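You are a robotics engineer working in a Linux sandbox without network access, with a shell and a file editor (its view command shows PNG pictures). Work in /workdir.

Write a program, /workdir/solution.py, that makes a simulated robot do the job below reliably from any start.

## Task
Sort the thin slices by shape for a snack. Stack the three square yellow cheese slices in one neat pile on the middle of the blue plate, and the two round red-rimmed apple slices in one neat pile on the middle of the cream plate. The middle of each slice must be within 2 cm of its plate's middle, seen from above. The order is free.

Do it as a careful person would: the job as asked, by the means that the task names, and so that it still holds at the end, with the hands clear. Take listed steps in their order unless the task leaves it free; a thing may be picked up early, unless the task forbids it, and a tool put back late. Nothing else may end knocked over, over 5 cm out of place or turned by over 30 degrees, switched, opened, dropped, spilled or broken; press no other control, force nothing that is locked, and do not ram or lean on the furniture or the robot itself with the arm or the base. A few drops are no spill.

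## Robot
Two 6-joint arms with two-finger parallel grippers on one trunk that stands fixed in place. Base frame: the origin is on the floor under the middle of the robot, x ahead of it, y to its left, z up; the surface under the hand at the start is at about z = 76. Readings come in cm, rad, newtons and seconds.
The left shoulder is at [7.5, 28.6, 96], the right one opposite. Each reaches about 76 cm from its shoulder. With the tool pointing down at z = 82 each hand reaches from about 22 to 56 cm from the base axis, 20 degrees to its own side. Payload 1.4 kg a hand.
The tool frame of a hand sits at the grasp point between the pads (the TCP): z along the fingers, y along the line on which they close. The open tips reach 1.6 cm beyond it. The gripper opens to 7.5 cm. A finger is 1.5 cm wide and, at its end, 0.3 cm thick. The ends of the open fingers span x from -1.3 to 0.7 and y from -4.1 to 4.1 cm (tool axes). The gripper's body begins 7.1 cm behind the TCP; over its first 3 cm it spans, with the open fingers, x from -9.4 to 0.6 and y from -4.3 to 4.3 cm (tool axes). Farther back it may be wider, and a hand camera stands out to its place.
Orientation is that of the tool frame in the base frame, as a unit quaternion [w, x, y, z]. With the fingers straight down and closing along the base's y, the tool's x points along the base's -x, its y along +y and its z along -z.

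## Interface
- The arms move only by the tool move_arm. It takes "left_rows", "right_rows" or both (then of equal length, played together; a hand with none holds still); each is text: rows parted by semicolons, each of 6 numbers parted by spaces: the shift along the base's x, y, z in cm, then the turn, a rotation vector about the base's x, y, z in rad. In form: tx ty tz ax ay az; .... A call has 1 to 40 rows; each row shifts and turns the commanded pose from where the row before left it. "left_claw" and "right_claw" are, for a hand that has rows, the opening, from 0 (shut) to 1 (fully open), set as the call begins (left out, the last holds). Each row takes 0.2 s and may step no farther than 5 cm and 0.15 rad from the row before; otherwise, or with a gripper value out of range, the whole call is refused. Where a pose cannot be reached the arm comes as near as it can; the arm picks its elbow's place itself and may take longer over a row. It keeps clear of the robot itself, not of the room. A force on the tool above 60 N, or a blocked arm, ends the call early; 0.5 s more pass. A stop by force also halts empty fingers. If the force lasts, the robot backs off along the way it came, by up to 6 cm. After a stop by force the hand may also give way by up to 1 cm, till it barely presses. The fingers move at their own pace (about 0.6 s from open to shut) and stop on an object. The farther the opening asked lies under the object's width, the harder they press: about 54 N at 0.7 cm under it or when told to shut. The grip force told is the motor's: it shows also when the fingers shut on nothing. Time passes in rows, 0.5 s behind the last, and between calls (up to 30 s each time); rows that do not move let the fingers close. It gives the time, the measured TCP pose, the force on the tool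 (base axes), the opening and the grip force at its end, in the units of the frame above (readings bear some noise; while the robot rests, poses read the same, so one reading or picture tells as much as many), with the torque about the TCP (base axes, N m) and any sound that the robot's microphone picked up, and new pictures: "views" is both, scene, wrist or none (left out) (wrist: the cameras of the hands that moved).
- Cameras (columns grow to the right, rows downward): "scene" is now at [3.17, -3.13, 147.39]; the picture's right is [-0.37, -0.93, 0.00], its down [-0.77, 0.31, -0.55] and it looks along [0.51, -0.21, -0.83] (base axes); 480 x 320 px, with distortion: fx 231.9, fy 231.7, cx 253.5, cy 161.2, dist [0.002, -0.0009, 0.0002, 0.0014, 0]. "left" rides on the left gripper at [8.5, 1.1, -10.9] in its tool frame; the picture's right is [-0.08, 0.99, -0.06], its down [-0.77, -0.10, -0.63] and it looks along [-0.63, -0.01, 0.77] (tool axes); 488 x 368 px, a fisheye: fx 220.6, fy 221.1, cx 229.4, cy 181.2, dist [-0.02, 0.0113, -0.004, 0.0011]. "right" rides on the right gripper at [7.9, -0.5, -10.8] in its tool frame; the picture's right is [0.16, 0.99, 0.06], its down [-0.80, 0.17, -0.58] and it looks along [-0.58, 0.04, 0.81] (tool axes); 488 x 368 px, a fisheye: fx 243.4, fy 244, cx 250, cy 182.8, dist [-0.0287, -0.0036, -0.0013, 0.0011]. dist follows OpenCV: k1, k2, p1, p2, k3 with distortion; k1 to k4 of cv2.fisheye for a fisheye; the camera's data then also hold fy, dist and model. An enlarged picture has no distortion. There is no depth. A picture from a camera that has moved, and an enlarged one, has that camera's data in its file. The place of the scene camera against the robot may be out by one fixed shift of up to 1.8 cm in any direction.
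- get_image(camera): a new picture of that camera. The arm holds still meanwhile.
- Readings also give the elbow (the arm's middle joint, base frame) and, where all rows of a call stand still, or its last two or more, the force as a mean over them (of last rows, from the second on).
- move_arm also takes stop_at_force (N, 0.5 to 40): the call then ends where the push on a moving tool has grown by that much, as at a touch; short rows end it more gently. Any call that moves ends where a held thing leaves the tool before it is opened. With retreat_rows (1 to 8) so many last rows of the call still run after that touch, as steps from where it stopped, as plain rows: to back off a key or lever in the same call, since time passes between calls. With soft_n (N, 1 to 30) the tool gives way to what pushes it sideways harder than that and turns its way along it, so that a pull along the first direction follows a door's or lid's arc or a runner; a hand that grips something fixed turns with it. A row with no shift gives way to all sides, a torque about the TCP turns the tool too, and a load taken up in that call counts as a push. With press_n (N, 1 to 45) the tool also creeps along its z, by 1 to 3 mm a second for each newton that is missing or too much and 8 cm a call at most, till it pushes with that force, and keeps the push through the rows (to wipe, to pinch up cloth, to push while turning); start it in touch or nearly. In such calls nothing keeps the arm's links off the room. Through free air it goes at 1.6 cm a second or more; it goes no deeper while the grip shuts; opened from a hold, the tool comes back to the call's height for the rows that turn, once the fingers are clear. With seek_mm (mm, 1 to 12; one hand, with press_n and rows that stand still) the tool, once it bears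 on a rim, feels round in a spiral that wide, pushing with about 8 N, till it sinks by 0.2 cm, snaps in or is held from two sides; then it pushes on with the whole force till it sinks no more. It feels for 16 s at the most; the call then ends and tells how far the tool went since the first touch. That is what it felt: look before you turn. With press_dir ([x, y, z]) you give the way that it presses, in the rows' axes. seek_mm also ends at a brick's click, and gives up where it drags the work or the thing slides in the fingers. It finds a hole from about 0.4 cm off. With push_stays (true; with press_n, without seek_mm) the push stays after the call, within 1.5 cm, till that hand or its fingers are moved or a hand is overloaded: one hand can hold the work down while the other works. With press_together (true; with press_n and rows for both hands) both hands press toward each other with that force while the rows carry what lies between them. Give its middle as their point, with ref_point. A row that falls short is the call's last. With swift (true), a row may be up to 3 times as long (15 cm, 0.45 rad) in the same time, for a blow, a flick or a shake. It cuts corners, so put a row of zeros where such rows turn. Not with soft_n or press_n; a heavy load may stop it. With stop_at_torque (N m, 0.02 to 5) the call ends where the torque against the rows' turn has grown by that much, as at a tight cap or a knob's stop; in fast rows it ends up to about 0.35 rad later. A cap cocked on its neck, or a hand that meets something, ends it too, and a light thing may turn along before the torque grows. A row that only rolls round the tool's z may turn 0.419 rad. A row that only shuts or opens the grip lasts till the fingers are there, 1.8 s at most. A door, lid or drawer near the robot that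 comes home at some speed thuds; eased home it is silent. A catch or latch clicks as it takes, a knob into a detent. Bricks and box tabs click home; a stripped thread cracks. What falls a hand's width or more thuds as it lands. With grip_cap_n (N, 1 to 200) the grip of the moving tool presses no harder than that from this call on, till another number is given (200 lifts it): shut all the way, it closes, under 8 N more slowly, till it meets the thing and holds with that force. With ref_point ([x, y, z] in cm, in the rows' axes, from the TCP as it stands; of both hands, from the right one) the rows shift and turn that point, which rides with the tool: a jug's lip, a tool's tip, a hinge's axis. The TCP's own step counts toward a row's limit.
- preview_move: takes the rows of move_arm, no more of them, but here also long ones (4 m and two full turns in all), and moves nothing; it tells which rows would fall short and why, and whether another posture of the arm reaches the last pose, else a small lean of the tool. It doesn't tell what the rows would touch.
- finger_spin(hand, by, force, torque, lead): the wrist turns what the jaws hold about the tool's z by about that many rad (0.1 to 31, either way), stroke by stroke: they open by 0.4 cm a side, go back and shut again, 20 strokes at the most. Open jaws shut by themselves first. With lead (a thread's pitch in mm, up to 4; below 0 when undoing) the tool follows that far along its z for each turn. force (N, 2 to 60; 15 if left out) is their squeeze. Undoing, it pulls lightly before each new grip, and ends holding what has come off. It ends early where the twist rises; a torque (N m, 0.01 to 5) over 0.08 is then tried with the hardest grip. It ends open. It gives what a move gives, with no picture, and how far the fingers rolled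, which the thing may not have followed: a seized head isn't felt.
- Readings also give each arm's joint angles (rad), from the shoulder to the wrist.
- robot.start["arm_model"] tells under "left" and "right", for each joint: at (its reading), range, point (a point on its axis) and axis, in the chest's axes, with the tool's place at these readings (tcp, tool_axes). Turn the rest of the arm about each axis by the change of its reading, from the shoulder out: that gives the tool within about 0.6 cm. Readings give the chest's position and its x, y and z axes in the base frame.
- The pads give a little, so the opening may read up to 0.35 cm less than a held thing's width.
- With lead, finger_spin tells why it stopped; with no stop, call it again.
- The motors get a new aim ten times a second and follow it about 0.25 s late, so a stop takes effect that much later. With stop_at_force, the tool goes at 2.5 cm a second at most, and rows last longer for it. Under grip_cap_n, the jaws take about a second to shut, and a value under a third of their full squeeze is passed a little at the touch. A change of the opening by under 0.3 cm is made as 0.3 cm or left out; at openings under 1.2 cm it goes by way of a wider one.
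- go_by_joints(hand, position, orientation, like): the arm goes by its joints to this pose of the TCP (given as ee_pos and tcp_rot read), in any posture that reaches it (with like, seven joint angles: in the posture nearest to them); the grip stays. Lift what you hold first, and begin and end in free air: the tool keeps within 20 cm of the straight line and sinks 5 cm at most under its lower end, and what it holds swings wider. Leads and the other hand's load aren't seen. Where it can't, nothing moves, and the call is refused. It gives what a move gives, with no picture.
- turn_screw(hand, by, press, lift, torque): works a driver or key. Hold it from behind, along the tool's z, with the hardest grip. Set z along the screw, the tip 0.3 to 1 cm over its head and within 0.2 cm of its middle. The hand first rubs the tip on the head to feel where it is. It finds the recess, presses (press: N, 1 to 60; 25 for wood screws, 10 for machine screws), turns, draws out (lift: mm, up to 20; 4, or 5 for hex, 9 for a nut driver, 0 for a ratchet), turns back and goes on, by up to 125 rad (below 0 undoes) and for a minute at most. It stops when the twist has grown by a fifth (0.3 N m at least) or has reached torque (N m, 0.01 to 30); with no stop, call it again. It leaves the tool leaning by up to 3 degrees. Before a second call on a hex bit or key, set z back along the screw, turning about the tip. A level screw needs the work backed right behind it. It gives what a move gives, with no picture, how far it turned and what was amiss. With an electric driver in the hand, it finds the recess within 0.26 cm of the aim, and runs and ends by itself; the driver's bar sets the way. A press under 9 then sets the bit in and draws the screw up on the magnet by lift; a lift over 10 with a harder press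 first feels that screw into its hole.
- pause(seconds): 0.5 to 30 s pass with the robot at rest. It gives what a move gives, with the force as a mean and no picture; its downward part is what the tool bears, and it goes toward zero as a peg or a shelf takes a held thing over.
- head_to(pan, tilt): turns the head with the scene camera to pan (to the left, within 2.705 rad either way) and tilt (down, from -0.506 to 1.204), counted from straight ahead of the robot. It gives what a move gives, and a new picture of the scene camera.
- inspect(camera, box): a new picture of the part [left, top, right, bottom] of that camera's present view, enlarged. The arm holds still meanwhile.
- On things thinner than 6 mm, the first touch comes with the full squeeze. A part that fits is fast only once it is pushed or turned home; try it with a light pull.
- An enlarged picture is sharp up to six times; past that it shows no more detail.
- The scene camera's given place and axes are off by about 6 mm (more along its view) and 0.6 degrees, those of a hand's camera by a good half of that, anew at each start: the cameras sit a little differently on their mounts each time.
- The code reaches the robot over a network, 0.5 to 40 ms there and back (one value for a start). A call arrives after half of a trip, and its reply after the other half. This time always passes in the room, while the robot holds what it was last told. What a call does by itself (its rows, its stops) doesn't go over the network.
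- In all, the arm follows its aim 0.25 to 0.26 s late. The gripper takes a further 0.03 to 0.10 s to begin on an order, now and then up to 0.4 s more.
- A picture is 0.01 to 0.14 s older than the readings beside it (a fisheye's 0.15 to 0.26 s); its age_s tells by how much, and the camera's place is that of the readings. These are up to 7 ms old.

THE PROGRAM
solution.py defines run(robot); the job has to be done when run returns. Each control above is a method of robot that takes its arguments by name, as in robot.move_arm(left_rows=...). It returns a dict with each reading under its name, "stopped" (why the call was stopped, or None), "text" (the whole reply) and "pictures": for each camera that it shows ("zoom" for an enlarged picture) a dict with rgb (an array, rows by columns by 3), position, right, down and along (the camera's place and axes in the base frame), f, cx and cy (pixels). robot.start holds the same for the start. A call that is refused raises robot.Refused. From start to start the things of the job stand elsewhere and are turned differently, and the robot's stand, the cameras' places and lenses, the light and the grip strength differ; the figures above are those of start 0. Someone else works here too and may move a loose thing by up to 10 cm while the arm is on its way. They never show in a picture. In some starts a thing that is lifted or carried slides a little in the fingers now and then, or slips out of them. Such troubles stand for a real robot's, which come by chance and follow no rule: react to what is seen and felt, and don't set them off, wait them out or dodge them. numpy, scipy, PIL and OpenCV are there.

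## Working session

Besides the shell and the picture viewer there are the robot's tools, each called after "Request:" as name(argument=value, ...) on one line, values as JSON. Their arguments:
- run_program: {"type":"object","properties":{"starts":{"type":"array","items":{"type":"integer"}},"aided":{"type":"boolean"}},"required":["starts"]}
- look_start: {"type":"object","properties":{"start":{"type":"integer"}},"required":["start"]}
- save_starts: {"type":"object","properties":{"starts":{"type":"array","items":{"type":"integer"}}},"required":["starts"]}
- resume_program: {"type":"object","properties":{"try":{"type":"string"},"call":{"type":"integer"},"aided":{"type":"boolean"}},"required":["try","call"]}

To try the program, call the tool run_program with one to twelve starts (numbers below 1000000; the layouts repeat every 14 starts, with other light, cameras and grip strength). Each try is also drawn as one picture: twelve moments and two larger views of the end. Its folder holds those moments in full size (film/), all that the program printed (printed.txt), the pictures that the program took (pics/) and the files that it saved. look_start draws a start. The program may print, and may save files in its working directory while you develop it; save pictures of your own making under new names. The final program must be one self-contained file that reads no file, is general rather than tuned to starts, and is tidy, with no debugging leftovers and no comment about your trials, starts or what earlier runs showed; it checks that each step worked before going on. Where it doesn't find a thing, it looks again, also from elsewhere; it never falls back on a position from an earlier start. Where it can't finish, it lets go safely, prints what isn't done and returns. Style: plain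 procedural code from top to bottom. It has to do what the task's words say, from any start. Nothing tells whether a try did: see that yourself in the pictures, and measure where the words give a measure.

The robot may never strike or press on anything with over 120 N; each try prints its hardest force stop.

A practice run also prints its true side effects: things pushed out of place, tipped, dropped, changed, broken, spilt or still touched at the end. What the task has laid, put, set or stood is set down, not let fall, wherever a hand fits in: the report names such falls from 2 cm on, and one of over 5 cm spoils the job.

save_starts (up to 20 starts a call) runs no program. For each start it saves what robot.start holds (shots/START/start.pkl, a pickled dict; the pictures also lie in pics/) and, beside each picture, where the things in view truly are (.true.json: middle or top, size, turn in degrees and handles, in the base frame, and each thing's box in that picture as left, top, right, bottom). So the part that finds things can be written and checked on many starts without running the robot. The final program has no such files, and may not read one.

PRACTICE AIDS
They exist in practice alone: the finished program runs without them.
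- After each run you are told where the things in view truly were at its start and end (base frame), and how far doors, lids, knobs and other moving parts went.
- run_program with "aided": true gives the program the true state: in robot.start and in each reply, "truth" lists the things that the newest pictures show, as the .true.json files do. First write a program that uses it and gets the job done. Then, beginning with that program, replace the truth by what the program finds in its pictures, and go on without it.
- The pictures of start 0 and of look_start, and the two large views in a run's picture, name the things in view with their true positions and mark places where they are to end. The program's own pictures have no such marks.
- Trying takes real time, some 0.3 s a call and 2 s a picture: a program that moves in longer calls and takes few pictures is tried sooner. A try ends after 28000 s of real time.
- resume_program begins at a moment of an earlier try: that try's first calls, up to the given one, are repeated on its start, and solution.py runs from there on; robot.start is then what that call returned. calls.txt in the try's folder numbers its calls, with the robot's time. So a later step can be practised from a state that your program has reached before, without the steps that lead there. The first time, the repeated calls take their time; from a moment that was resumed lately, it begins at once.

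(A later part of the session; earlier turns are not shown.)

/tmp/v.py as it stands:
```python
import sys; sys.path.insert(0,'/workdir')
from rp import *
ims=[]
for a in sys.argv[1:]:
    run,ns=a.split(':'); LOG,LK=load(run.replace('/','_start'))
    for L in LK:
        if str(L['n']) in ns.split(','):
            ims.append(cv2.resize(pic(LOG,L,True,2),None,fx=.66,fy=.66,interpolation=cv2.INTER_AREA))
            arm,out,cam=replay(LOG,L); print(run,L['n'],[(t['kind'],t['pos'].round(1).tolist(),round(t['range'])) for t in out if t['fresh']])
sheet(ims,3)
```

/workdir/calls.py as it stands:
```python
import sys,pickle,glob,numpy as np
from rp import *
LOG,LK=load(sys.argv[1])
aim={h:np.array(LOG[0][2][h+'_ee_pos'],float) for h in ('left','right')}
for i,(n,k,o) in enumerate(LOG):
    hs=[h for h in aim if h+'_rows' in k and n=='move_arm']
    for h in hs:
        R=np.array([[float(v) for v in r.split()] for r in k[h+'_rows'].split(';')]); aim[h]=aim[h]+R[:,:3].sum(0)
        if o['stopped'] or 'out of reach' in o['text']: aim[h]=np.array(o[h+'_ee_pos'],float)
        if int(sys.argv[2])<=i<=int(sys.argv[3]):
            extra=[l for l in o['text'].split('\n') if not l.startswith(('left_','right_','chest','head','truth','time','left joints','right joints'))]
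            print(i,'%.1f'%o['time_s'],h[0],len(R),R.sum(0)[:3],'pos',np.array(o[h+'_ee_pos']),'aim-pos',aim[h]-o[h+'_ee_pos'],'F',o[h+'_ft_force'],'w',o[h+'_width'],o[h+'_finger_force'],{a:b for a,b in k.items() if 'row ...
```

```bash
cd /workdir && cat moved.py; python3 moved.py 021; grep -v -E '^ look|^       |^ fingers|yaw_under|preview' runs/021_start21/printed.txt | cut -c1-260
```

```text
from rp import *
for run in sys.argv[1:]:
  for d in sorted(glob.glob('runs/'+run+'*')):
    LOG,LK=load(d[5:]); last={}; print('==',d)
    for i,(n,k,o) in enumerate(LOG):
        for t in o.get('truth',[]):
            if 'plate' not in t['name']: continue
            c=np.array(t['centre'][:2]); key=min(last,key=lambda q:np.linalg.norm(last[q][1]-c),default=None)
            if key is None or np.linalg.norm(last[key][1]-c)>12: key=len(last); last[key]=(i,c)
            if np.linalg.norm(last[key][1]-c)>.12: print('  plate',key,last[key],'->',i,c)
            last[key]=(i,c)
== runs/021_start19
== runs/021_start20
  plate 1 (74, array([ 50. , -14.4])) -> 75 [ 50.1 -14.3]
  plate 1 (170, array([ 50. , -14.3])) -> 171 [ 50.1 -14.4]
  plate 1 (173, array([ 50.1, -14.4])) -> 174 [ 50.2 -14.6]
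== runs/021_start21
  plate 0 (624, array([58.9, 17.2])) -> 625 [58.9 17.4]
  plate 0 (625, array([58.9, 17.4])) -> 626 [67.  24.5]
  plate 0 (635, array([67.1, 24.5])) -> 636 [66.7 24.7]
== runs/021_start22
== runs/021_start23
SURVEY 4 bl(58.4,17.4,1.83 y0 t0 s1.00 v1.0 r89) cr(51.7,-5.8,1.83 y0 t0 s1.00 v1.0 r84) ap(25.8,23.3,0.90 y0 t0 s1.00 v1.0 r76) ap(27.8,-3.5,0.90 y0 t0 s1.00 v1.0 r73) ch(27.0,5.1,0.80 y2 t0 s1.00 v1.0 r73) ch(35.2,-11.8,0.80 y174 t0 s0.80 v1.0 r77) ch(35.5,3
PLAN 2.1s ('right', 'ap(27.8,-3.5,0.90 y0 t0 s1.00 v1.0 r73)', 'cost 1.6 hd 75 pitch 20 puthd 45', None)
PLAN 0.5s ('right', 'ap(28.5,-4.5,0.94 y0 t0 s1.00 v1.0 r19)', 'cost 1.7 hd 75 pitch 20 puthd 30', None)
 TIDY True apple [ 0.04 -0.08  1.37] yaw 135
SURVEY 41 bl(58.3,17.3,1.83 y0 t0 s1.00 v1.0 r89) cr(51.7,-5.8,1.83 y0 t0 s1.00 v1.0 r84) ap(51.1,-5.8,2.20 y0 t0 s1.00 v1.0 r84) ap(25.8,23.3,0.90 y0 t0 s1.00 v1.0 r76) ch(27.0,5.1,0.80 y2 t0 s1.00 v1.0 r73) ch(35.2,-11.8,0.80 y174 t0 s0.80 v1.0 r77) ch(35.4,
PLAN 1.4s ('left', 'ch(35.2,-11.8,0.80 y174 t0 s0.80 v1.0 r77)', 'cost 2.0 hd -96 pitch 25 puthd -15', None)
PLAN 0.2s ('left', 'ch(35.2,-12.6,0.80 y176 t0 s1.00 v1.0 r20)', 'cost 2.0 hd -94 pitch 25 puthd -15', None)
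   !! 67 move_arm stopped in row 19 (left hand): the held thing left the tool; the commanded pose is now the measured one time_s: 112.9 | left joints allow a turn about the tool's z of: [1.745, -2.269] | stopped in row 19 (left hand): the held thing left the t
DID DROP cheese at 3.2 [('raclet', [36.1, 32.5, 76.7], 0), ('side p', [58.9, 17.2, 77.4], 0), ('raclet', [27.6, 4.9, 76.7], 0), ('raclet', [49.2, 7.7, 76.7], 0), ('apple ', [26.4, 23.2, 76.7], 0), ('side p', [52.3, -6.0, 77.4], 0), ('apple ', [52.3, -6.1, 77.2
FAIL put 71
SURVEY 81 bl(58.3,17.3,1.83 y0 t0 s1.00 v1.0 r89) cr(51.7,-5.8,1.83 y0 t0 s1.00 v1.0 r84) ap(51.1,-5.8,2.20 y0 t0 s1.00 v1.0 r84) ap(25.8,23.3,0.90 y0 t0 s1.00 v1.0 r76) ch(27.0,5.1,0.80 y2 t0 s1.00 v1.0 r73) ch(48.5,7.9,0.80 y19 t0 s0.89 v1.0 r83) ch(35.4,32.
PLAN 1.3s ('left', 'ch(27.0,5.1,0.80 y2 t0 s1.00 v1.0 r73)', 'cost 2.4 hd -88 pitch 25 puthd -15', None)
PLAN 0.2s ('left', 'ch(27.1,4.5,0.79 y3 t0 s1.00 v1.0 r20)', 'cost 2.3 hd -87 pitch 25 puthd -15', None)
FAIL pick 89
SURVEY 94 bl(58.3,17.3,1.83 y0 t0 s1.00 v1.0 r89) cr(51.7,-5.8,1.83 y0 t0 s1.00 v1.0 r84) ap(51.1,-5.8,2.20 y0 t0 s1.00 v1.0 r84) ap(25.8,23.3,0.90 y0 t0 s1.00 v1.0 r76) ch(27.9,-4.4,0.80 y2 t0 s1.00 v1.0 r73) ch(48.5,7.9,0.80 y19 t0 s0.88 v1.0 r83) ch(35.4,32
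PLAN 1.3s ('left', 'ch(27.9,-4.4,0.80 y2 t0 s1.00 v1.0 r73)', 'cost 1.9 hd -88 pitch 25 puthd -15', None)
PLAN 0.2s ('left', 'ch(27.9,-5.1,0.67 y4 t0 s1.00 v1.0 r21)', 'cost 1.8 hd -86 pitch 25 puthd -15', None)
   !! 114 move_arm stopped in row 21 (left hand): the held thing left the tool; the commanded pose is now the measured one time_s: 194.1 | left joints allow a turn about the tool's z of: [1.92, -2.269] | stopped in row 21 (left hand): the held thing left the t
FAIL carry 114
FAIL put 114
SURVEY 124 bl(58.3,17.3,1.83 y0 t0 s1.00 v1.0 r89) cr(51.7,-5.8,1.83 y0 t0 s1.00 v1.0 r84) ap(51.1,-5.8,2.20 y0 t0 s1.00 v1.0 r84) ap(25.8,23.3,0.90 y0 t0 s1.00 v1.0 r76) ch(35.4,32.5,0.80 y159 t0 s0.91 v1.0 r83) ch(48.5,7.9,0.80 y19 t0 s0.75 v1.0 r83) ch(45.5
PLAN 1.2s ('left', 'ch(35.4,32.5,0.80 y159 t0 s0.91 v1.0 r83)', 'cost 2.5 hd -21 pitch 20 puthd -15', None)
PLAN 0.3s ('left', 'ch(35.6,32.6,0.97 y161 t0 s0.97 v1.0 r20)', 'cost 2.1 hd -19 pitch 20 puthd -15', None)
 TIDY True cheese [-0.09  0.11  1.42] yaw 165
SURVEY 163 bl(58.3,17.3,1.83 y0 t0 s1.00 v1.0 r89) cr(51.7,-5.8,1.83 y0 t0 s1.00 v1.0 r84) ap(51.1,-5.8,2.20 y0 t0 s1.00 v1.0 r84) ap(25.8,23.3,0.90 y0 t0 s1.00 v1.0 r76) ch(57.6,17.1,2.20 y164 t0 s0.98 v1.0 r89) ch(48.5,7.9,0.80 y19 t0 s0.77 v1.0 r82) ch(45.5
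PLAN 1.1s ('right', 'ap(25.8,23.3,0.90 y0 t0 s1.00 v1.0 r76)', 'cost 2.7 hd 76 pitch 30 puthd 45', None)
PLAN 0.4s ('right', 'ap(26.9,22.3,0.92 y0 t0 s1.00 v1.0 r17)', 'cost 2.5 hd 75 pitch 30 puthd 45', None)
   settle 172 7 True [ 0.   -0.08 -0.09 -0.18  0.07 -0.04] [-1.2, -1.7, -1.2, -1.5, -0.7, 0.2, 1.0]
   settle 180 6 True [-0.06 -0.01 -0.09  0.02  0.11  0.1 ] [0.5, -1.1, 0.3, -0.6, -0.9, -0.7]
DID DROP apple at 4.8 [('raclet', [59.1, 17.2, 77.2], 0), ('side p', [58.9, 17.2, 77.4], 0), ('raclet', [45.8, 10.3, 77.2], 13), ('raclet', [49.2, 7.7, 76.7], 0), ('apple ', [48.5, -1.8, 78.1], 18), ('side p', [52.3, -6.0, 77.4], 0), ('apple ', [52.7, -6.5, 77
FAIL put 200
SURVEY 210 bl(58.3,17.3,1.83 y0 t0 s1.00 v1.0 r89) cr(51.7,-5.8,1.83 y0 t0 s1.00 v1.0 r84) ap(51.4,-6.2,2.20 y0 t0 s1.00 v1.0 r85) ch(57.6,17.1,2.20 y165 t0 s0.98 v1.0 r90) ap(48.0,-1.8,2.20 y0 t15 s0.98 v1.0 r83) ch(48.5,7.9,0.80 y19 t0 s0.77 v1.0 r83) ch(45.
PLAN 0.9s ('right', 'ap(48.0,-1.8,2.20 y0 t15 s0.98 v1.0 r83)', 'cost -23.7 hd -27 pitch 25 puthd 45', array([34. ,  0. ,  0.9]))
PLAN 0.3s ('right', 'ap(48.7,-2.3,2.21 y0 t17 s1.00 v1.0 r20)', 'cost -24.7 hd -1 pitch 25 puthd 45', array([34. ,  0. ,  0.9]))
PLAN 0.3s ('right', 'ap(48.8,-2.4,2.17 y0 t17 s1.00 v1.0 r19)', 'cost -24.6 hd -1 pitch 25 puthd 45', array([34. ,  0. ,  0.9]))
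   settle 219 6 True [ 0.19  0.06 -0.05  0.25 -0.67  0.02] [0.7, 2.1, 0.6, -0.6, -1.8, -1.3]
   settle 240 5 True [-0.09  0.04  0.05  0.04  0.13 -0.24] [1.9, 0.8, 0.0, 0.8, 1.8]
SURVEY 260 bl(58.3,17.3,1.83 y0 t0 s1.00 v1.0 r89) cr(51.7,-5.8,1.83 y0 t0 s1.00 v1.0 r84) ap(51.6,-6.4,2.20 y0 t0 s1.00 v1.0 r85) ch(57.6,17.1,2.20 y164 t0 s0.98 v1.0 r89) ap(33.3,0.9,0.90 y0 t0 s0.97 v1.0 r75) ch(48.5,7.9,0.80 y19 t0 s0.75 v1.0 r82) ch(45.5,
SURVEY 266 bl(58.3,17.2,1.83 y0 t0 s1.00 v1.0 r89) cr(51.6,-5.8,1.83 y0 t0 s1.00 v1.0 r84) ap(51.5,-6.4,2.20 y0 t0 s1.00 v1.0 r84) ch(57.6,17.0,2.20 y164 t0 s0.88 v1.0 r90) ch(48.5,7.8,0.80 y19 t0 s0.77 v1.0 r83) ch(45.5,10.5,0.80 y23 t0 s0.88 v1.0 r82) ap(33.
INSPECT apple
 TIDY True apple [ 0.5  -0.72  1.32] yaw 180
 pile apple {'cheese': 1, 'apple': 1} set() set() [array([ 0.5 , -0.72,  1.32])]
PLAN 0.7s ('right', 'ap(33.4,1.1,0.90 y0 t0 s1.00 v1.0 r76)', 'cost 1.5 hd 61 pitch 20 puthd 30', None)
PLAN 0.1s ('right', 'ap(34.0,0.1,0.95 y0 t0 s1.00 v1.0 r19)', 'cost 1.5 hd 45 pitch 20 puthd 30', None)
   settle 296 7 True [ 0.15  0.01  0.08  0.12 -0.33 -0.05] [1.6, 2.0, 0.9, 0.9, -0.2, 0.6, -0.4]
 TIDY True apple [-0.07 -0.11  2.23] yaw 165
SURVEY 316 bl(58.2,17.3,1.83 y0 t0 s1.00 v1.0 r89) cr(51.6,-5.8,1.83 y0 t0 s1.00 v1.0 r84) ap(51.6,-5.9,2.20 y0 t0 s1.00 v1.0 r84) ch(57.5,17.1,2.20 y164 t0 s0.98 v1.0 r89) ch(45.4,10.6,0.80 y24 t0 s0.89 v1.0 r81)
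SURVEY 322 cr(51.7,-5.8,1.83 y0 t0 s1.00 v1.0 r84) bl(58.3,17.3,1.83 y0 t0 s1.00 v1.0 r89) ap(51.6,-6.0,2.20 y0 t0 s1.00 v1.0 r85) ch(57.6,17.0,2.20 y164 t0 s0.89 v1.0 r90) ch(48.5,7.8,0.80 y19 t0 s0.77 v1.0 r83) ch(45.5,10.6,0.80 y24 t0 s0.95 v1.0 r82)
PLAN 0.5s ('left', 'ch(45.5,10.6,0.80 y24 t0 s0.95 v1.0 r82)', 'cost 13.9 hd -66 pitch 20 puthd -15', None)
PLAN 0.4s ('left', 'ch(45.2,11.1,2.43 y116 t0 s0.83 v1.0 r18)', 'cost 1.7 hd -64 pitch 25 puthd -15', None)
FAIL pick 340
SURVEY 350 bl(58.2,17.3,1.83 y0 t0 s1.00 v1.0 r89) cr(51.6,-5.8,1.83 y0 t0 s1.00 v1.0 r84) ap(51.5,-5.9,2.20 y0 t0 s1.00 v1.0 r84) ch(57.5,17.0,2.20 y164 t0 s0.95 v1.0 r90) ch(48.4,7.8,0.80 y19 t0 s0.78 v1.0 r83) ch(45.4,10.6,0.80 y23 t0 s0.91 v1.0 r81)
PLAN 0.4s ('left', 'ch(45.4,10.6,0.80 y23 t0 s0.91 v1.0 r81)', 'cost 14.4 hd -67 pitch 25 puthd -15', None)
PLAN 0.2s ('left', 'ch(45.3,11.5,2.21 y111 t0 s0.84 v1.0 r18)', 'cost 2.2 hd -69 pitch 25 puthd -15', None)
FAIL pick 370
SURVEY 380 bl(58.2,17.3,1.83 y0 t0 s1.00 v1.0 r89) cr(51.6,-5.8,1.83 y0 t0 s1.00 v1.0 r83) ap(51.5,-5.9,2.20 y0 t0 s1.00 v1.0 r84) ch(57.5,17.0,2.20 y164 t0 s0.97 v1.0 r90) ch(48.4,7.8,0.80 y19 t0 s0.77 v1.0 r83) ch(45.4,10.6,0.80 y23 t0 s0.89 v1.0 r81)
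PLAN 0.4s ('left', 'ch(45.4,10.6,0.80 y23 t0 s0.89 v1.0 r81)', 'cost 16.7 hd -67 pitch 25 puthd -15', None)
PLAN 0.4s ('left', 'ch(45.4,11.4,1.98 y111 t0 s0.83 v1.0 r18)', 'cost 3.2 hd 21 pitch 25 puthd -15', None)
PLAN 0.2s ('left', 'ch(49.0,7.7,0.93 y20 t0 s0.75 v1.0 r23)', 'cost 13.6 hd 20 pitch 25 puthd -15', None)
PLAN 0.2s ('left', 'ch(49.1,7.4,0.79 y20 t0 s0.77 v1.0 r20)', 'cost 13.7 hd 20 pitch 25 puthd -15', None)
FAIL pick 396
SURVEY 402 bl(58.2,17.3,1.83 y0 t0 s1.00 v1.0 r89) cr(51.6,-5.8,1.83 y0 t0 s1.00 v1.0 r84) ap(51.5,-5.9,2.20 y0 t0 s1.00 v1.0 r84) ch(57.5,17.0,2.20 y164 t0 s0.97 v1.0 r90) ch(48.4,7.8,0.80 y19 t0 s0.75 v1.0 r83) ch(45.4,10.6,0.80 y23 t0 s0.91 v1.0 r81)
PLAN 0.5s ('left', 'ch(45.4,10.6,0.80 y23 t0 s0.91 v1.0 r81)', 'cost 15.8 hd -67 pitch -5 puthd -75', array([34. ,  0. ,  0.8]))
PLAN 0.2s ('left', 'ch(45.2,10.8,1.37 y25 t0 s0.92 v1.0 r21)', 'cost 1.7 hd 25 pitch 20 puthd -15', None)
PLAN 0.4s ('left', 'ch(45.9,10.4,0.99 y25 t0 s0.92 v1.0 r20)', 'cost 11.7 hd -65 pitch -5 puthd -75', array([34. ,  0. ,  0.8]))
PLAN 0.3s ('left', 'ch(45.2,11.3,0.92 y24 t0 s1.00 v1.0 r21)', 'cost 10.4 hd -66 pitch -10 puthd -75', array([34. ,  0. ,  0.8]))
   !! 438 move_arm stopped in row 9 (left hand): the held thing left the tool; the commanded pose is now the measured one time_s: 689.5 | left joints allow a turn about the tool's z of: [1.571, -2.443] | stopped in row 9 (left hand): the held thing left the to
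FAIL carry 438
FAIL carry 439
FAIL put 439
SURVEY 449 bl(58.2,17.3,1.83 y0 t0 s1.00 v1.0 r89) cr(51.6,-5.8,1.83 y0 t0 s1.00 v1.0 r84) ap(51.5,-5.9,2.20 y0 t0 s1.00 v1.0 r84) ch(41.8,7.9,0.80 y13 t0 s1.00 v1.0 r79) ch(49.8,8.2,0.80 y14 t0 s0.95 v1.0 r83) ch(57.4,17.0,2.20 y165 t0 s0.97 v1.0 r90)
PLAN 0.6s ('left', 'ch(41.8,7.9,0.80 y13 t0 s1.00 v1.0 r79)', 'cost 1.4 hd 13 pitch 15 puthd -15', None)
PLAN 0.0s None
FAIL approach 452
SURVEY 455 bl(58.2,17.3,1.83 y0 t0 s1.00 v1.0 r89) cr(51.6,-5.8,1.83 y0 t0 s1.00 v1.0 r84) ap(51.5,-5.9,2.20 y0 t0 s1.00 v1.0 r84) ch(41.8,7.9,0.80 y13 t0 s1.00 v1.0 r79) ch(57.4,17.0,2.20 y164 t0 s0.97 v1.0 r90) ch(49.8,8.2,0.80 y14 t0 s0.95 v1.0 r83)
PLAN 0.5s ('left', 'ch(41.8,7.9,0.80 y13 t0 s1.00 v1.0 r79)', 'cost 1.7 hd 13 pitch 15 puthd -15', None)
PLAN 0.0s None
FAIL approach 458
SURVEY 461 bl(58.2,17.3,1.83 y0 t0 s1.00 v1.0 r89) cr(51.6,-5.8,1.83 y0 t0 s1.00 v1.0 r84) ap(51.5,-5.9,2.20 y0 t0 s1.00 v1.0 r84) ch(41.8,7.9,0.80 y13 t0 s1.00 v1.0 r79) ch(57.4,17.0,2.20 y164 t0 s0.97 v1.0 r90) ch(49.8,8.2,0.80 y14 t0 s0.95 v1.0 r83)
PLAN 0.6s ('left', 'ch(41.8,7.9,0.80 y13 t0 s1.00 v1.0 r79)', 'cost 3.1 hd -77 pitch 15 puthd -15', None)
PLAN 0.3s ('left', 'ch(42.0,8.8,0.94 y15 t0 s1.00 v1.0 r19)', 'cost 3.3 hd 15 pitch 35 puthd -15', None)
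PLAN 0.3s ('left', 'ch(42.4,7.5,0.92 y15 t0 s1.00 v1.0 r18)', 'cost 3.2 hd 15 pitch 35 puthd -15', None)
DID DROP cheese at 7.3 [('raclet', [59.2, 17.2, 77.2], 0), ('side p', [58.9, 17.2, 77.4], 0), ('raclet', [53.6, 14.7, 78.4], 7), ('raclet', [50.6, 8.0, 76.7], 0), ('apple ', [52.2, -6.1, 78.1], 0), ('side p', [52.3, -6.0, 77.4], 0), ('apple ', [52.8, -6.7, 77.
FAIL put 490
SURVEY 499 cr(51.6,-5.8,1.83 y0 t0 s1.00 v1.0 r84) bl(58.2,17.3,1.83 y0 t0 s0.97 v1.0 r89) ap(51.5,-5.9,2.20 y0 t0 s1.00 v1.0 r84) ch(49.8,8.2,0.80 y14 t0 s0.97 v1.0 r83) ch(52.8,14.9,2.20 y3 t0 s0.92 v1.0 r86) ch(57.6,17.0,2.20 y166 t0 s0.84 v1.0 r90)
PLAN 0.2s ('left', 'ch(52.8,14.9,2.20 y3 t0 s0.92 v1.0 r86)', 'cost -9.5 hd 3 pitch 15 puthd -45', array([34. ,  0. ,  0.8]))
PLAN 0.2s ('left', 'ch(53.1,14.5,2.77 y6 t0 s1.00 v1.0 r20)', 'cost -24.3 hd 6 pitch 15 puthd -45', array([34. ,  0. ,  0.8]))
   settle 515 7 True [ 0.23 -0.09 -0.15 -0.25 -0.59 -0.04] [1.9, 1.8, -0.1, 0.2, 0.4, -1.0, -0.2]
SURVEY 555 bl(58.2,17.3,1.83 y0 t0 s1.00 v1.0 r89) cr(51.6,-5.8,1.83 y0 t0 s1.00 v1.0 r83) ap(51.5,-5.9,2.20 y0 t0 s1.00 v1.0 r84) ch(49.8,8.2,0.80 y14 t0 s0.95 v1.0 r83) ch(57.6,17.1,2.20 y166 t0 s0.97 v1.0 r90) ch(34.6,-0.1,0.80 y148 t0 s0.95 v1.0 r76)
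SURVEY 561 cr(51.7,-5.8,1.83 y0 t0 s1.00 v1.0 r84) bl(58.4,17.3,1.83 y0 t0 s1.00 v1.0 r90) ap(51.7,-6.0,2.20 y0 t0 s1.00 v1.0 r85) ch(50.0,8.2,0.80 y13 t0 s0.97 v1.0 r84) ch(57.8,17.0,2.20 y166 t0 s0.91 v1.0 r90) ch(34.8,0.0,0.80 y148 t0 s0.92 v1.0 r76)
INSPECT cheese
 TIDY True cheese [0.07 0.11 1.46] yaw 166
 pile cheese {'cheese': 1, 'apple': 2} set() set() [array([0.07, 0.11, 1.46])]
PLAN 0.3s ('left', 'ch(34.8,0.0,0.80 y148 t0 s0.92 v1.0 r76)', 'cost 1.7 hd -32 pitch 25 puthd -14', None)
PLAN 0.1s ('left', 'ch(35.0,-0.7,0.74 y149 t0 s1.00 v1.0 r20)', 'cost 1.6 hd -31 pitch 20 puthd -14', None)
 TIDY True cheese [-0.03  0.28  2.07] yaw 167
SURVEY 599 bl(58.2,17.3,1.83 y0 t0 s1.00 v1.0 r89) cr(51.6,-5.8,1.83 y0 t0 s1.00 v1.0 r83) ap(51.5,-5.9,2.20 y0 t0 s1.00 v1.0 r84) ch(49.8,8.2,0.80 y14 t0 s0.95 v1.0 r83) ch(57.9,17.5,2.20 y165 t0 s0.95 v1.0 r89)
PLAN 0.2s ('left', 'ch(49.8,8.2,0.80 y14 t0 s0.95 v1.0 r83)', 'cost 14.8 hd 14 pitch 25 puthd -13', None)
PLAN 0.2s None
FAIL approach 602
SURVEY 605 bl(58.2,17.3,1.83 y0 t0 s1.00 v1.0 r89) cr(51.6,-5.8,1.83 y0 t0 s1.00 v1.0 r83) ap(51.5,-5.9,2.20 y0 t0 s1.00 v1.0 r84) ch(57.9,17.5,2.20 y165 t0 s0.98 v1.0 r89) ch(49.8,8.2,0.80 y14 t0 s0.95 v1.0 r83)
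PLAN 0.3s ('left', 'ch(49.8,8.2,0.80 y14 t0 s0.95 v1.0 r83)', 'cost 16.9 hd 14 pitch 25 puthd -13', None)
PLAN 0.2s ('left', 'ch(50.5,7.8,0.83 y15 t0 s1.00 v1.0 r20)', 'cost 17.0 hd 15 pitch 25 puthd -13', None)
FAIL carry 635
FAIL put 652
SURVEY 657 bl(66.0,24.8,1.83 y0 t0 s1.00 v0.7 r95) cr(51.7,-5.8,1.83 y0 t0 s1.00 v1.0 r83) ap(51.6,-5.9,2.20 y0 t0 s1.00 v1.0 r84) ch(34.2,0.1,0.80 y119 t0 s1.00 v1.0 r76) ch(67.3,27.6,2.20 y152 t14 s0.78 v1.0 r100)
SURVEY 663 bl(66.0,24.7,1.83 y0 t0 s0.98 v1.0 r96) cr(51.6,-5.8,1.83 y0 t0 s1.00 v1.0 r84) ap(51.6,-6.0,2.20 y0 t0 s1.00 v1.0 r85) ch(67.0,27.4,2.20 y152 t0 s0.73 v1.0 r91) ch(34.4,0.2,0.80 y119 t0 s1.00 v1.0 r77)
INSPECT cheese
 TIDY False cheese [1.33 2.55 2.06] yaw 153
 TIDY False cheese [1.48 2.54 1.97] yaw 153
 pile cheese {'cheese': 2, 'apple': 2} {'cheese'} set() [array([1.48, 2.54, 1.97])]
PLAN 0.1s None
SURVEY 673 bl(66.2,24.8,1.83 y0 t0 s1.00 v0.7 r95) cr(51.8,-5.8,1.83 y0 t0 s1.00 v1.0 r84) ap(51.7,-5.9,2.20 y0 t0 s1.00 v1.0 r84) ch(34.3,0.1,0.80 y119 t0 s0.98 v1.0 r76)
SURVEY 679 cr(51.6,-5.8,1.83 y0 t0 s1.00 v1.0 r84) bl(66.0,24.7,1.83 y0 t0 s0.99 v1.0 r96) ap(51.6,-5.9,2.20 y0 t0 s1.00 v1.0 r85) ch(66.9,27.1,2.20 y153 t0 s0.80 v1.0 r91) ch(34.4,0.2,0.80 y119 t0 s0.98 v1.0 r77)
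INSPECT cheese
 TIDY False cheese [1.07 2.62 2.12] yaw 152
 TIDY False cheese [1.57 2.56 1.91] yaw 153
 pile cheese {'cheese': 2, 'apple': 2} {'cheese'} set() [array([1.57, 2.56, 1.91])]
PLAN 0.2s None
SURVEY 687 cr(51.7,-5.8,1.83 y0 t0 s1.00 v1.0 r84) bl(66.1,24.8,1.83 y0 t0 s1.00 v0.8 r95) ap(51.7,-5.9,2.20 y0 t0 s1.00 v1.0 r84) ch(34.3,0.1,0.80 y118 t0 s0.98 v1.0 r76) ch(67.0,27.4,2.20 y150 t0 s0.91 v1.0 r92)
SURVEY 693 bl(66.0,24.7,1.83 y0 t0 s1.00 v1.0 r96) cr(51.6,-5.8,1.83 y0 t0 s1.00 v1.0 r84) ap(51.6,-6.0,2.20 y0 t0 s1.00 v1.0 r85) ch(34.4,0.2,0.80 y119 t0 s0.98 v1.0 r77) ch(67.4,27.4,2.20 y152 t14 s0.75 v1.0 r99)
INSPECT cheese
 TIDY False cheese [1.5  2.55 1.89] yaw 153
 TIDY False cheese [1.53 2.55 1.92] yaw 153
 pile cheese {'cheese': 2, 'apple': 2} {'cheese'} set() [array([1.53, 2.55, 1.92])]
PLAN 0.2s None
SURVEY 701 bl(66.2,24.8,1.83 y0 t0 s1.00 v0.7 r95) cr(51.8,-5.8,1.83 y0 t0 s1.00 v1.0 r84) ap(51.8,-5.9,2.20 y0 t0 s1.00 v1.0 r84) ch(34.3,0.1,0.80 y119 t0 s0.98 v1.0 r76) ch(67.5,27.6,2.20 y151 t14 s0.80 v1.0 r100)
SURVEY 707 bl(66.0,24.7,1.83 y0 t0 s1.00 v1.0 r96) cr(51.6,-5.8,1.83 y0 t0 s1.00 v1.0 r84) ap(51.5,-5.9,2.20 y0 t0 s1.00 v1.0 r85) ch(66.9,27.2,2.20 y150 t0 s0.94 v1.0 r92) ch(34.4,0.2,0.80 y119 t0 s0.98 v1.0 r77)
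INSPECT cheese
 TIDY False cheese [1.49 2.56 1.89] yaw 153
 TIDY False cheese [1.62 2.56 1.86] yaw 153
 pile cheese {'cheese': 2, 'apple': 2} {'cheese'} set() [array([1.62, 2.56, 1.86])]
Not done: no tidy pile of 3 cheese slices was seen on the blue plate (2 counted there).
Done: 2 apple slices are piled on the cream plate.
END calls 714 time 1148.4
```

View /workdir/runs/021_start21/film.png

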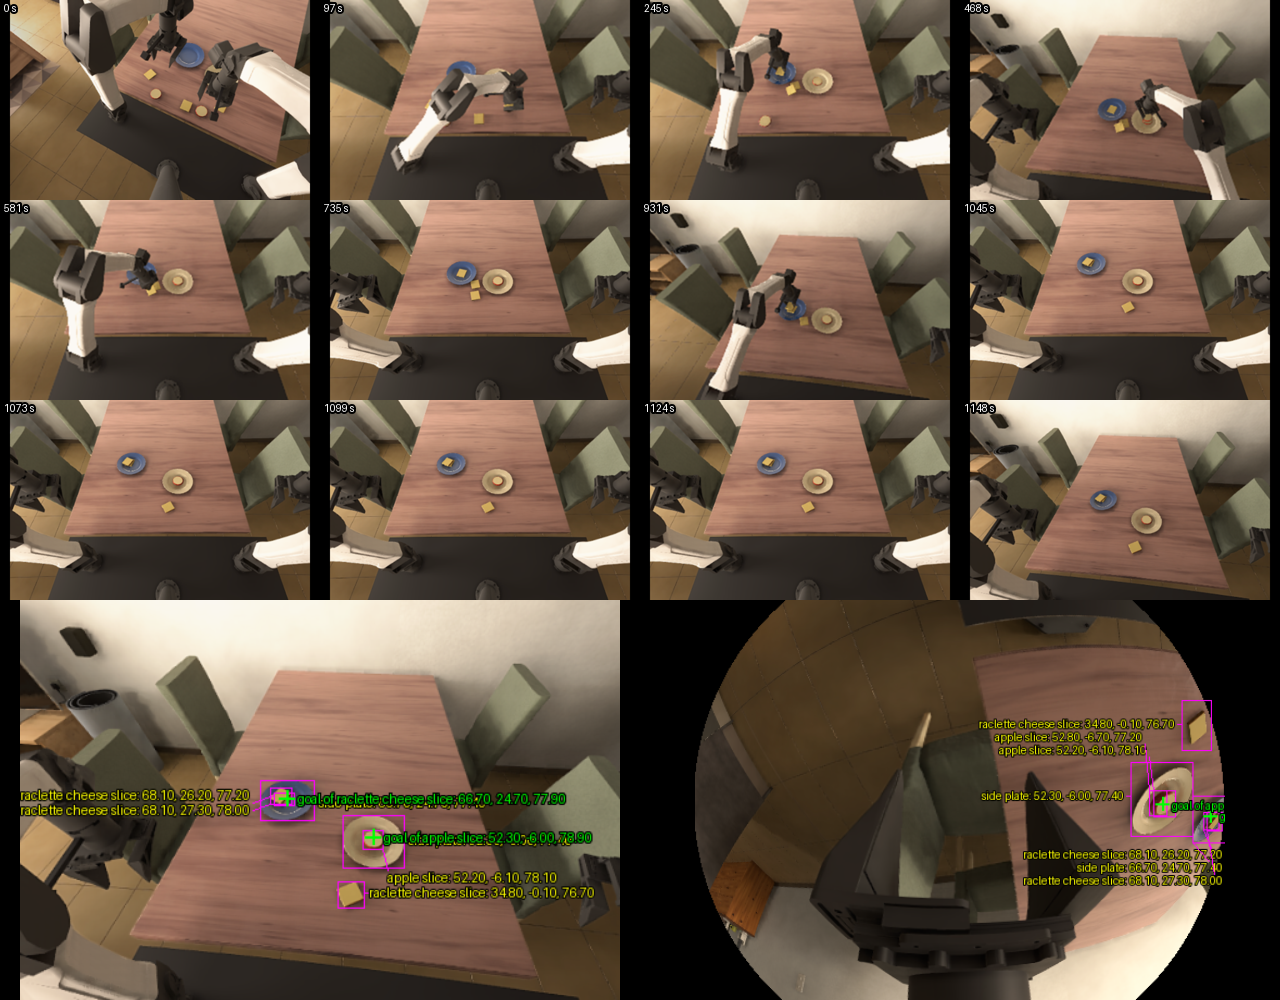

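```bash
cd /workdir && awk '/^SURVEY 605/,/^SURVEY 657/' runs/021_start21/printed.txt | cut -c1-250; python3 calls.py 021_start21 618 637; python3 /tmp/v.py 021/21:608,619,622,627,329,452
```

```text
SURVEY 605 bl(58.2,17.3,1.83 y0 t0 s1.00 v1.0 r89) cr(51.6,-5.8,1.83 y0 t0 s1.00 v1.0 r83) ap(51.5,-5.9,2.20 y0 t0 s1.00 v1.0 r84) ch(57.9,17.5,2.20 y165 t0 s0.98 v1.0 r89) ch(49.8,8.2,0.80 y14 t0 s0.95 v1.0 r83)
PLAN 0.3s ('left', 'ch(49.8,8.2,0.80 y14 t0 s0.95 v1.0 r83)', 'cost 16.9 hd 14 pitch 25 puthd -13', None)
 look 608 975s l tip [49.58  8.42  7.61] hd 13 pt 25 off -76.34 skew [ 2.66 -0.22] w 7.50 0.1N 
       cr(52.5,-6.2,1.87 y0 t0 s1.00 v0.6 r23) bl(58.6,17.1,1.89 y0 t0 s0.94 v0.9 r28) ap(52.6,-6.3,2.14 y0 t0 s1.00 v1.0 r23) ch(50.5,7.8,0.83 y15 t0 s1.00 v1.0 r20) ch(58.2,17.2,2.20 y167 t0 s1.00 v0.8 r27)
PLAN 0.2s ('left', 'ch(50.5,7.8,0.83 y15 t0 s1.00 v1.0 r20)', 'cost 17.0 hd 15 pitch 25 puthd -13', None)
 look 613 981s l tip [50.36  7.72  1.83] hd 15 pt 25 off -76.26 skew [ 2.66 -0.18] w 7.50 0.1N 
       cr(52.4,-6.1,2.00 y0 t0 s1.00 v0.5 r19) ch(50.6,7.9,0.76 y15 t0 s1.00 v1.0 r16) ap(52.7,-6.3,2.18 y0 t0 s0.94 v1.0 r19)
 look 618 987s l tip [50.26  7.89  0.16] hd 15 pt 25 off -76.20 skew [ 2.62 -0.05] w 7.50 0.0N 
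       bl(58.8,17.4,1.85 y0 t0 s0.93 v0.7 r25) ch(50.7,8.0,0.77 y15 t0 s1.00 v1.0 r15) ap(52.6,-6.2,2.37 y0 t0 s0.92 v0.8 r19)
 fingers 620 0.0 -> 5.11 7.9
 look 621 992s l tip [50.23  7.9   0.01] hd 15 pt 25 off -76.24 skew [ 2.84 -0.02] w 5.11 7.9N ('held', array([0.05, 0.  , 1.28]), array([-0.31, -0.56]))
       cr(52.6,-6.1,1.89 y0 t0 s1.00 v0.5 r19) bl(58.8,17.3,1.86 y0 t0 s0.91 v0.7 r25) ap(52.8,-6.3,2.24 y0 t0 s0.89 v0.8 r19)
 look 627 1002s l tip [57.75 16.92  4.44] hd -13 pt 24 off -76.34 skew [ 2.98 -0.11] w 5.11 7.5N ('held', array([0.05, 0.  , 1.28]), array([0.69, 0.44]))
       cr(52.9,-5.6,1.83 y0 t0 s1.00 v0.5 r28)
 yaw_under 167.1 -> 167.1
 look 629 1004s l tip [57.79 16.97  4.51] hd -13 pt 24 off -76.32 skew [ 2.89 -0.08] w 5.11 7.4N ('held', array([0.05, 0.  , 1.28]), array([0.7 , 0.52]))
       cr(53.0,-5.6,1.83 y0 t0 s1.00 v0.5 r29)
 yaw_under 167.1 -> 167.1
 look 631 1006s l tip [57.92 16.94  4.54] hd -13 pt 24 off -76.33 skew [ 2.95 -0.1 ] w 5.11 7.3N ('held', array([0.05, 0.  , 1.28]), array([0.45, 0.52]))
       cr(52.9,-5.6,1.83 y0 t0 s1.00 v0.5 r28) ap(52.8,-5.6,2.20 y0 t0 s1.00 v0.5 r28)
 yaw_under 167.1 -> 167.1
 look 633 1008s l tip [57.92 16.95  4.54] hd -13 pt 24 off -76.32 skew [ 2.89 -0.08] w 5.11 7.3N ('held', array([0.05, 0.  , 1.28]), array([0.45, 0.58]))
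       cr(53.0,-5.6,1.83 y0 t0 s1.00 v0.5 r29) ap(52.8,-5.7,2.20 y0 t0 s1.00 v0.5 r29)
 yaw_under 167.1 -> 167.1
 look 635 1010s l tip [57.92 16.95  4.55] hd -13 pt 24 off -76.32 skew [ 2.85 -0.06] w 5.11 7.6N ('held', array([0.05, 0.  , 1.28]), array([0.46, 0.62]))
       cr(53.0,-5.7,1.83 y0 t0 s1.00 v0.5 r29) ap(52.8,-5.8,2.20 y0 t0 s1.00 v0.5 r28)
 yaw_under 167.1 -> 167.1
FAIL carry 635
 look 637 1017s l tip [34.35  0.63  4.55] hd -60 pt 25 off -76.22 skew [ 3.21 -1.14] w 5.11 7.7N ('held', array([0.05, 0.  , 1.28]), array([-0.42, -1.13]))
       cr(52.0,-6.0,1.83 y0 t0 s1.00 v0.7 r32)
 look 641 1023s l tip [33.74  0.29  1.59] hd -60 pt 25 off -76.21 skew [ 3.23 -1.31] w 5.11 7.6N ('held', array([0.05, 0.  , 1.28]), array([-0.49, -0.46]))
       cr(51.9,-6.0,1.83 y0 t0 s1.00 v0.6 r31)
 fingers 648 1.0 -> 7.49 0.0
 look 652 1036s l tip [34.42  0.14  6.1 ] hd -60 pt 26 off -76.42 skew [ 2.69 -1.62] w 7.50 0.0N 
       cr(52.2,-5.9,1.83 y0 t0 s1.00 v0.8 r32) ch(34.5,-0.4,0.83 y120 t0 s1.00 v1.0 r19) ap(52.0,-5.8,2.20 y0 t0 s1.00 v0.5 r34)
FAIL put 652
SURVEY 657 bl(66.0,24.8,1.83 y0 t0 s1.00 v0.7 r95) cr(51.7,-5.8,1.83 y0 t0 s1.00 v1.0 r83) ap(51.6,-5.9,2.20 y0 t0 s1.00 v1.0 r84) ch(34.2,0.1,0.80 y119 t0 s1.00 v1.0 r76) ch(67.3,27.6,2.20 y152 t14 s0.78 v1.0 r100)
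618 986.9 l 1 [0. 0. 0.] pos [50.19  7.87 78.16] aim-pos [-0.37  0.05 -0.53] F [-2.9, 1.6, 2.0] w 7.5 0.0 {'views': 'wrist'} 
619 990.5 l 1 [0. 0. 0.] pos [50.16  7.87 78.06] aim-pos [-0.34  0.05 -0.43] F [-0.2, -0.4, 1.3] w 5.11 7.2 {'left_claw': 0.0, 'grip_cap_n': 5} 
620 991.2 l 1 [0. 0. 0.] pos [50.16  7.87 78.06] aim-pos [-0.34  0.05 -0.43] F [0.6, -0.8, 1.8] w 5.11 7.9  
621 991.9 l 1 [0. 0. 0.] pos [50.16  7.87 78.06] aim-pos [-0.34  0.05 -0.43] F [0.1, -0.4, 0.8] w 5.11 7.9 {'views': 'wrist'} 
622 994.6 l 7 [ 0.45 -0.24  2.11] pos [49.95  8.01 78.47] aim-pos [ 0.32 -0.33  1.27] F [0.0, 0.7, -4.4] w 5.11 7.7  
623 995.9 l 4 [ 0.17 -0.09  0.79] pos [49.93  7.9  79.06] aim-pos [ 0.52 -0.31  1.47] F [5.2, -3.4, -3.8] w 5.11 7.5  
624 996.8 l 2 [ 0.16 -0.09  0.3 ] pos [49.88  7.72 79.21] aim-pos [ 0.73 -0.22  1.62] F [8.7, -4.5, -4.6] w 5.11 7.5  
625 998.1 l 4 [-0.39  0.26  2.07] pos [49.45  8.08 81.12] aim-pos [ 0.77 -0.31  1.78] F [-1.4, 0.6, -3.6] w 5.11 7.7  
626 1000.8 l 11 [8.24 9.47 0.14] pos [57.71 16.95 82.59] aim-pos [0.75 0.28 0.45] F [-1.6, -1.4, -0.6] w 5.11 7.2  
627 1001.5 l 1 [0. 0. 0.] pos [57.71 16.95 82.58] aim-pos [0.75 0.28 0.46] F [-5.8, 1.3, -1.3] w 5.11 7.5 {'views': 'wrist'} 
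628 1003.1 l 2 [0.13 0.08 0.13] pos [57.75 17.   82.63] aim-pos [0.84 0.31 0.54] F [-3.4, -0.3, -1.6] w 5.11 7.8  
629 1003.8 l 1 [0. 0. 0.] pos [57.75 17.   82.63] aim-pos [0.84 0.31 0.54] F [-3.9, 0.0, -0.5] w 5.11 7.4 {'views': 'wrist'} 
630 1005.3 l 2 [ 0.1  -0.02  0.02] pos [57.87 16.98 82.67] aim-pos [0.82 0.32 0.53] F [-6.9, 1.1, -0.6] w 5.11 7.2  
631 1006.0 l 1 [0. 0. 0.] pos [57.87 16.98 82.67] aim-pos [0.82 0.32 0.53] F [-7.0, 0.4, -1.0] w 5.11 7.3 {'views': 'wrist'} 
632 1007.5 l 2 [-0.02  0.01 -0.02] pos [57.87 16.98 82.67] aim-pos [0.79 0.32 0.51] F [-6.6, 0.0, -2.8] w 5.11 7.7  
633 1008.2 l 1 [0. 0. 0.] pos [57.87 16.99 82.67] aim-pos [0.79 0.31 0.51] F [-7.1, 0.9, -1.6] w 5.11 7.3 {'views': 'wrist'} 
634 1009.7 l 2 [ 0.    0.   -0.01] pos [57.87 16.99 82.67] aim-pos [0.79 0.31 0.5 ] F [-7.1, 0.7, -1.4] w 5.11 7.7  
635 1010.4 l 1 [0. 0. 0.] pos [57.87 16.99 82.67] aim-pos [0.79 0.31 0.5 ] F [-7.2, 0.1, -2.5] w 5.11 7.6 {'views': 'wrist'} 
636 1016.1 l 23 [-24.56 -16.96  -0.01] pos [34.28  0.69 82.58] aim-pos [-0.18 -0.35  0.59] F [1.5, -0.9, -1.4] w 5.11 7.7  
637 1016.9 l 1 [0. 0. 0.] pos [34.28  0.69 82.57] aim-pos [-0.18 -0.35  0.6 ] F [2.7, -1.1, -0.6] w 5.11 7.7 {'views': 'wrist'} 
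021/21 452 [('cheese', [58.4, 18.9, 2.2], 34)]
021/21 608 [('cream', [52.5, -6.2, 1.9], 23), ('blue', [58.6, 17.1, 1.9], 28), ('apple', [52.6, -6.3, 2.1], 23), ('cheese', [50.5, 7.8, 0.8], 20), ('cheese', [58.2, 17.2, 2.2], 27)]
021/21 627 [('cream', [52.9, -5.6, 1.8], 28)]
```

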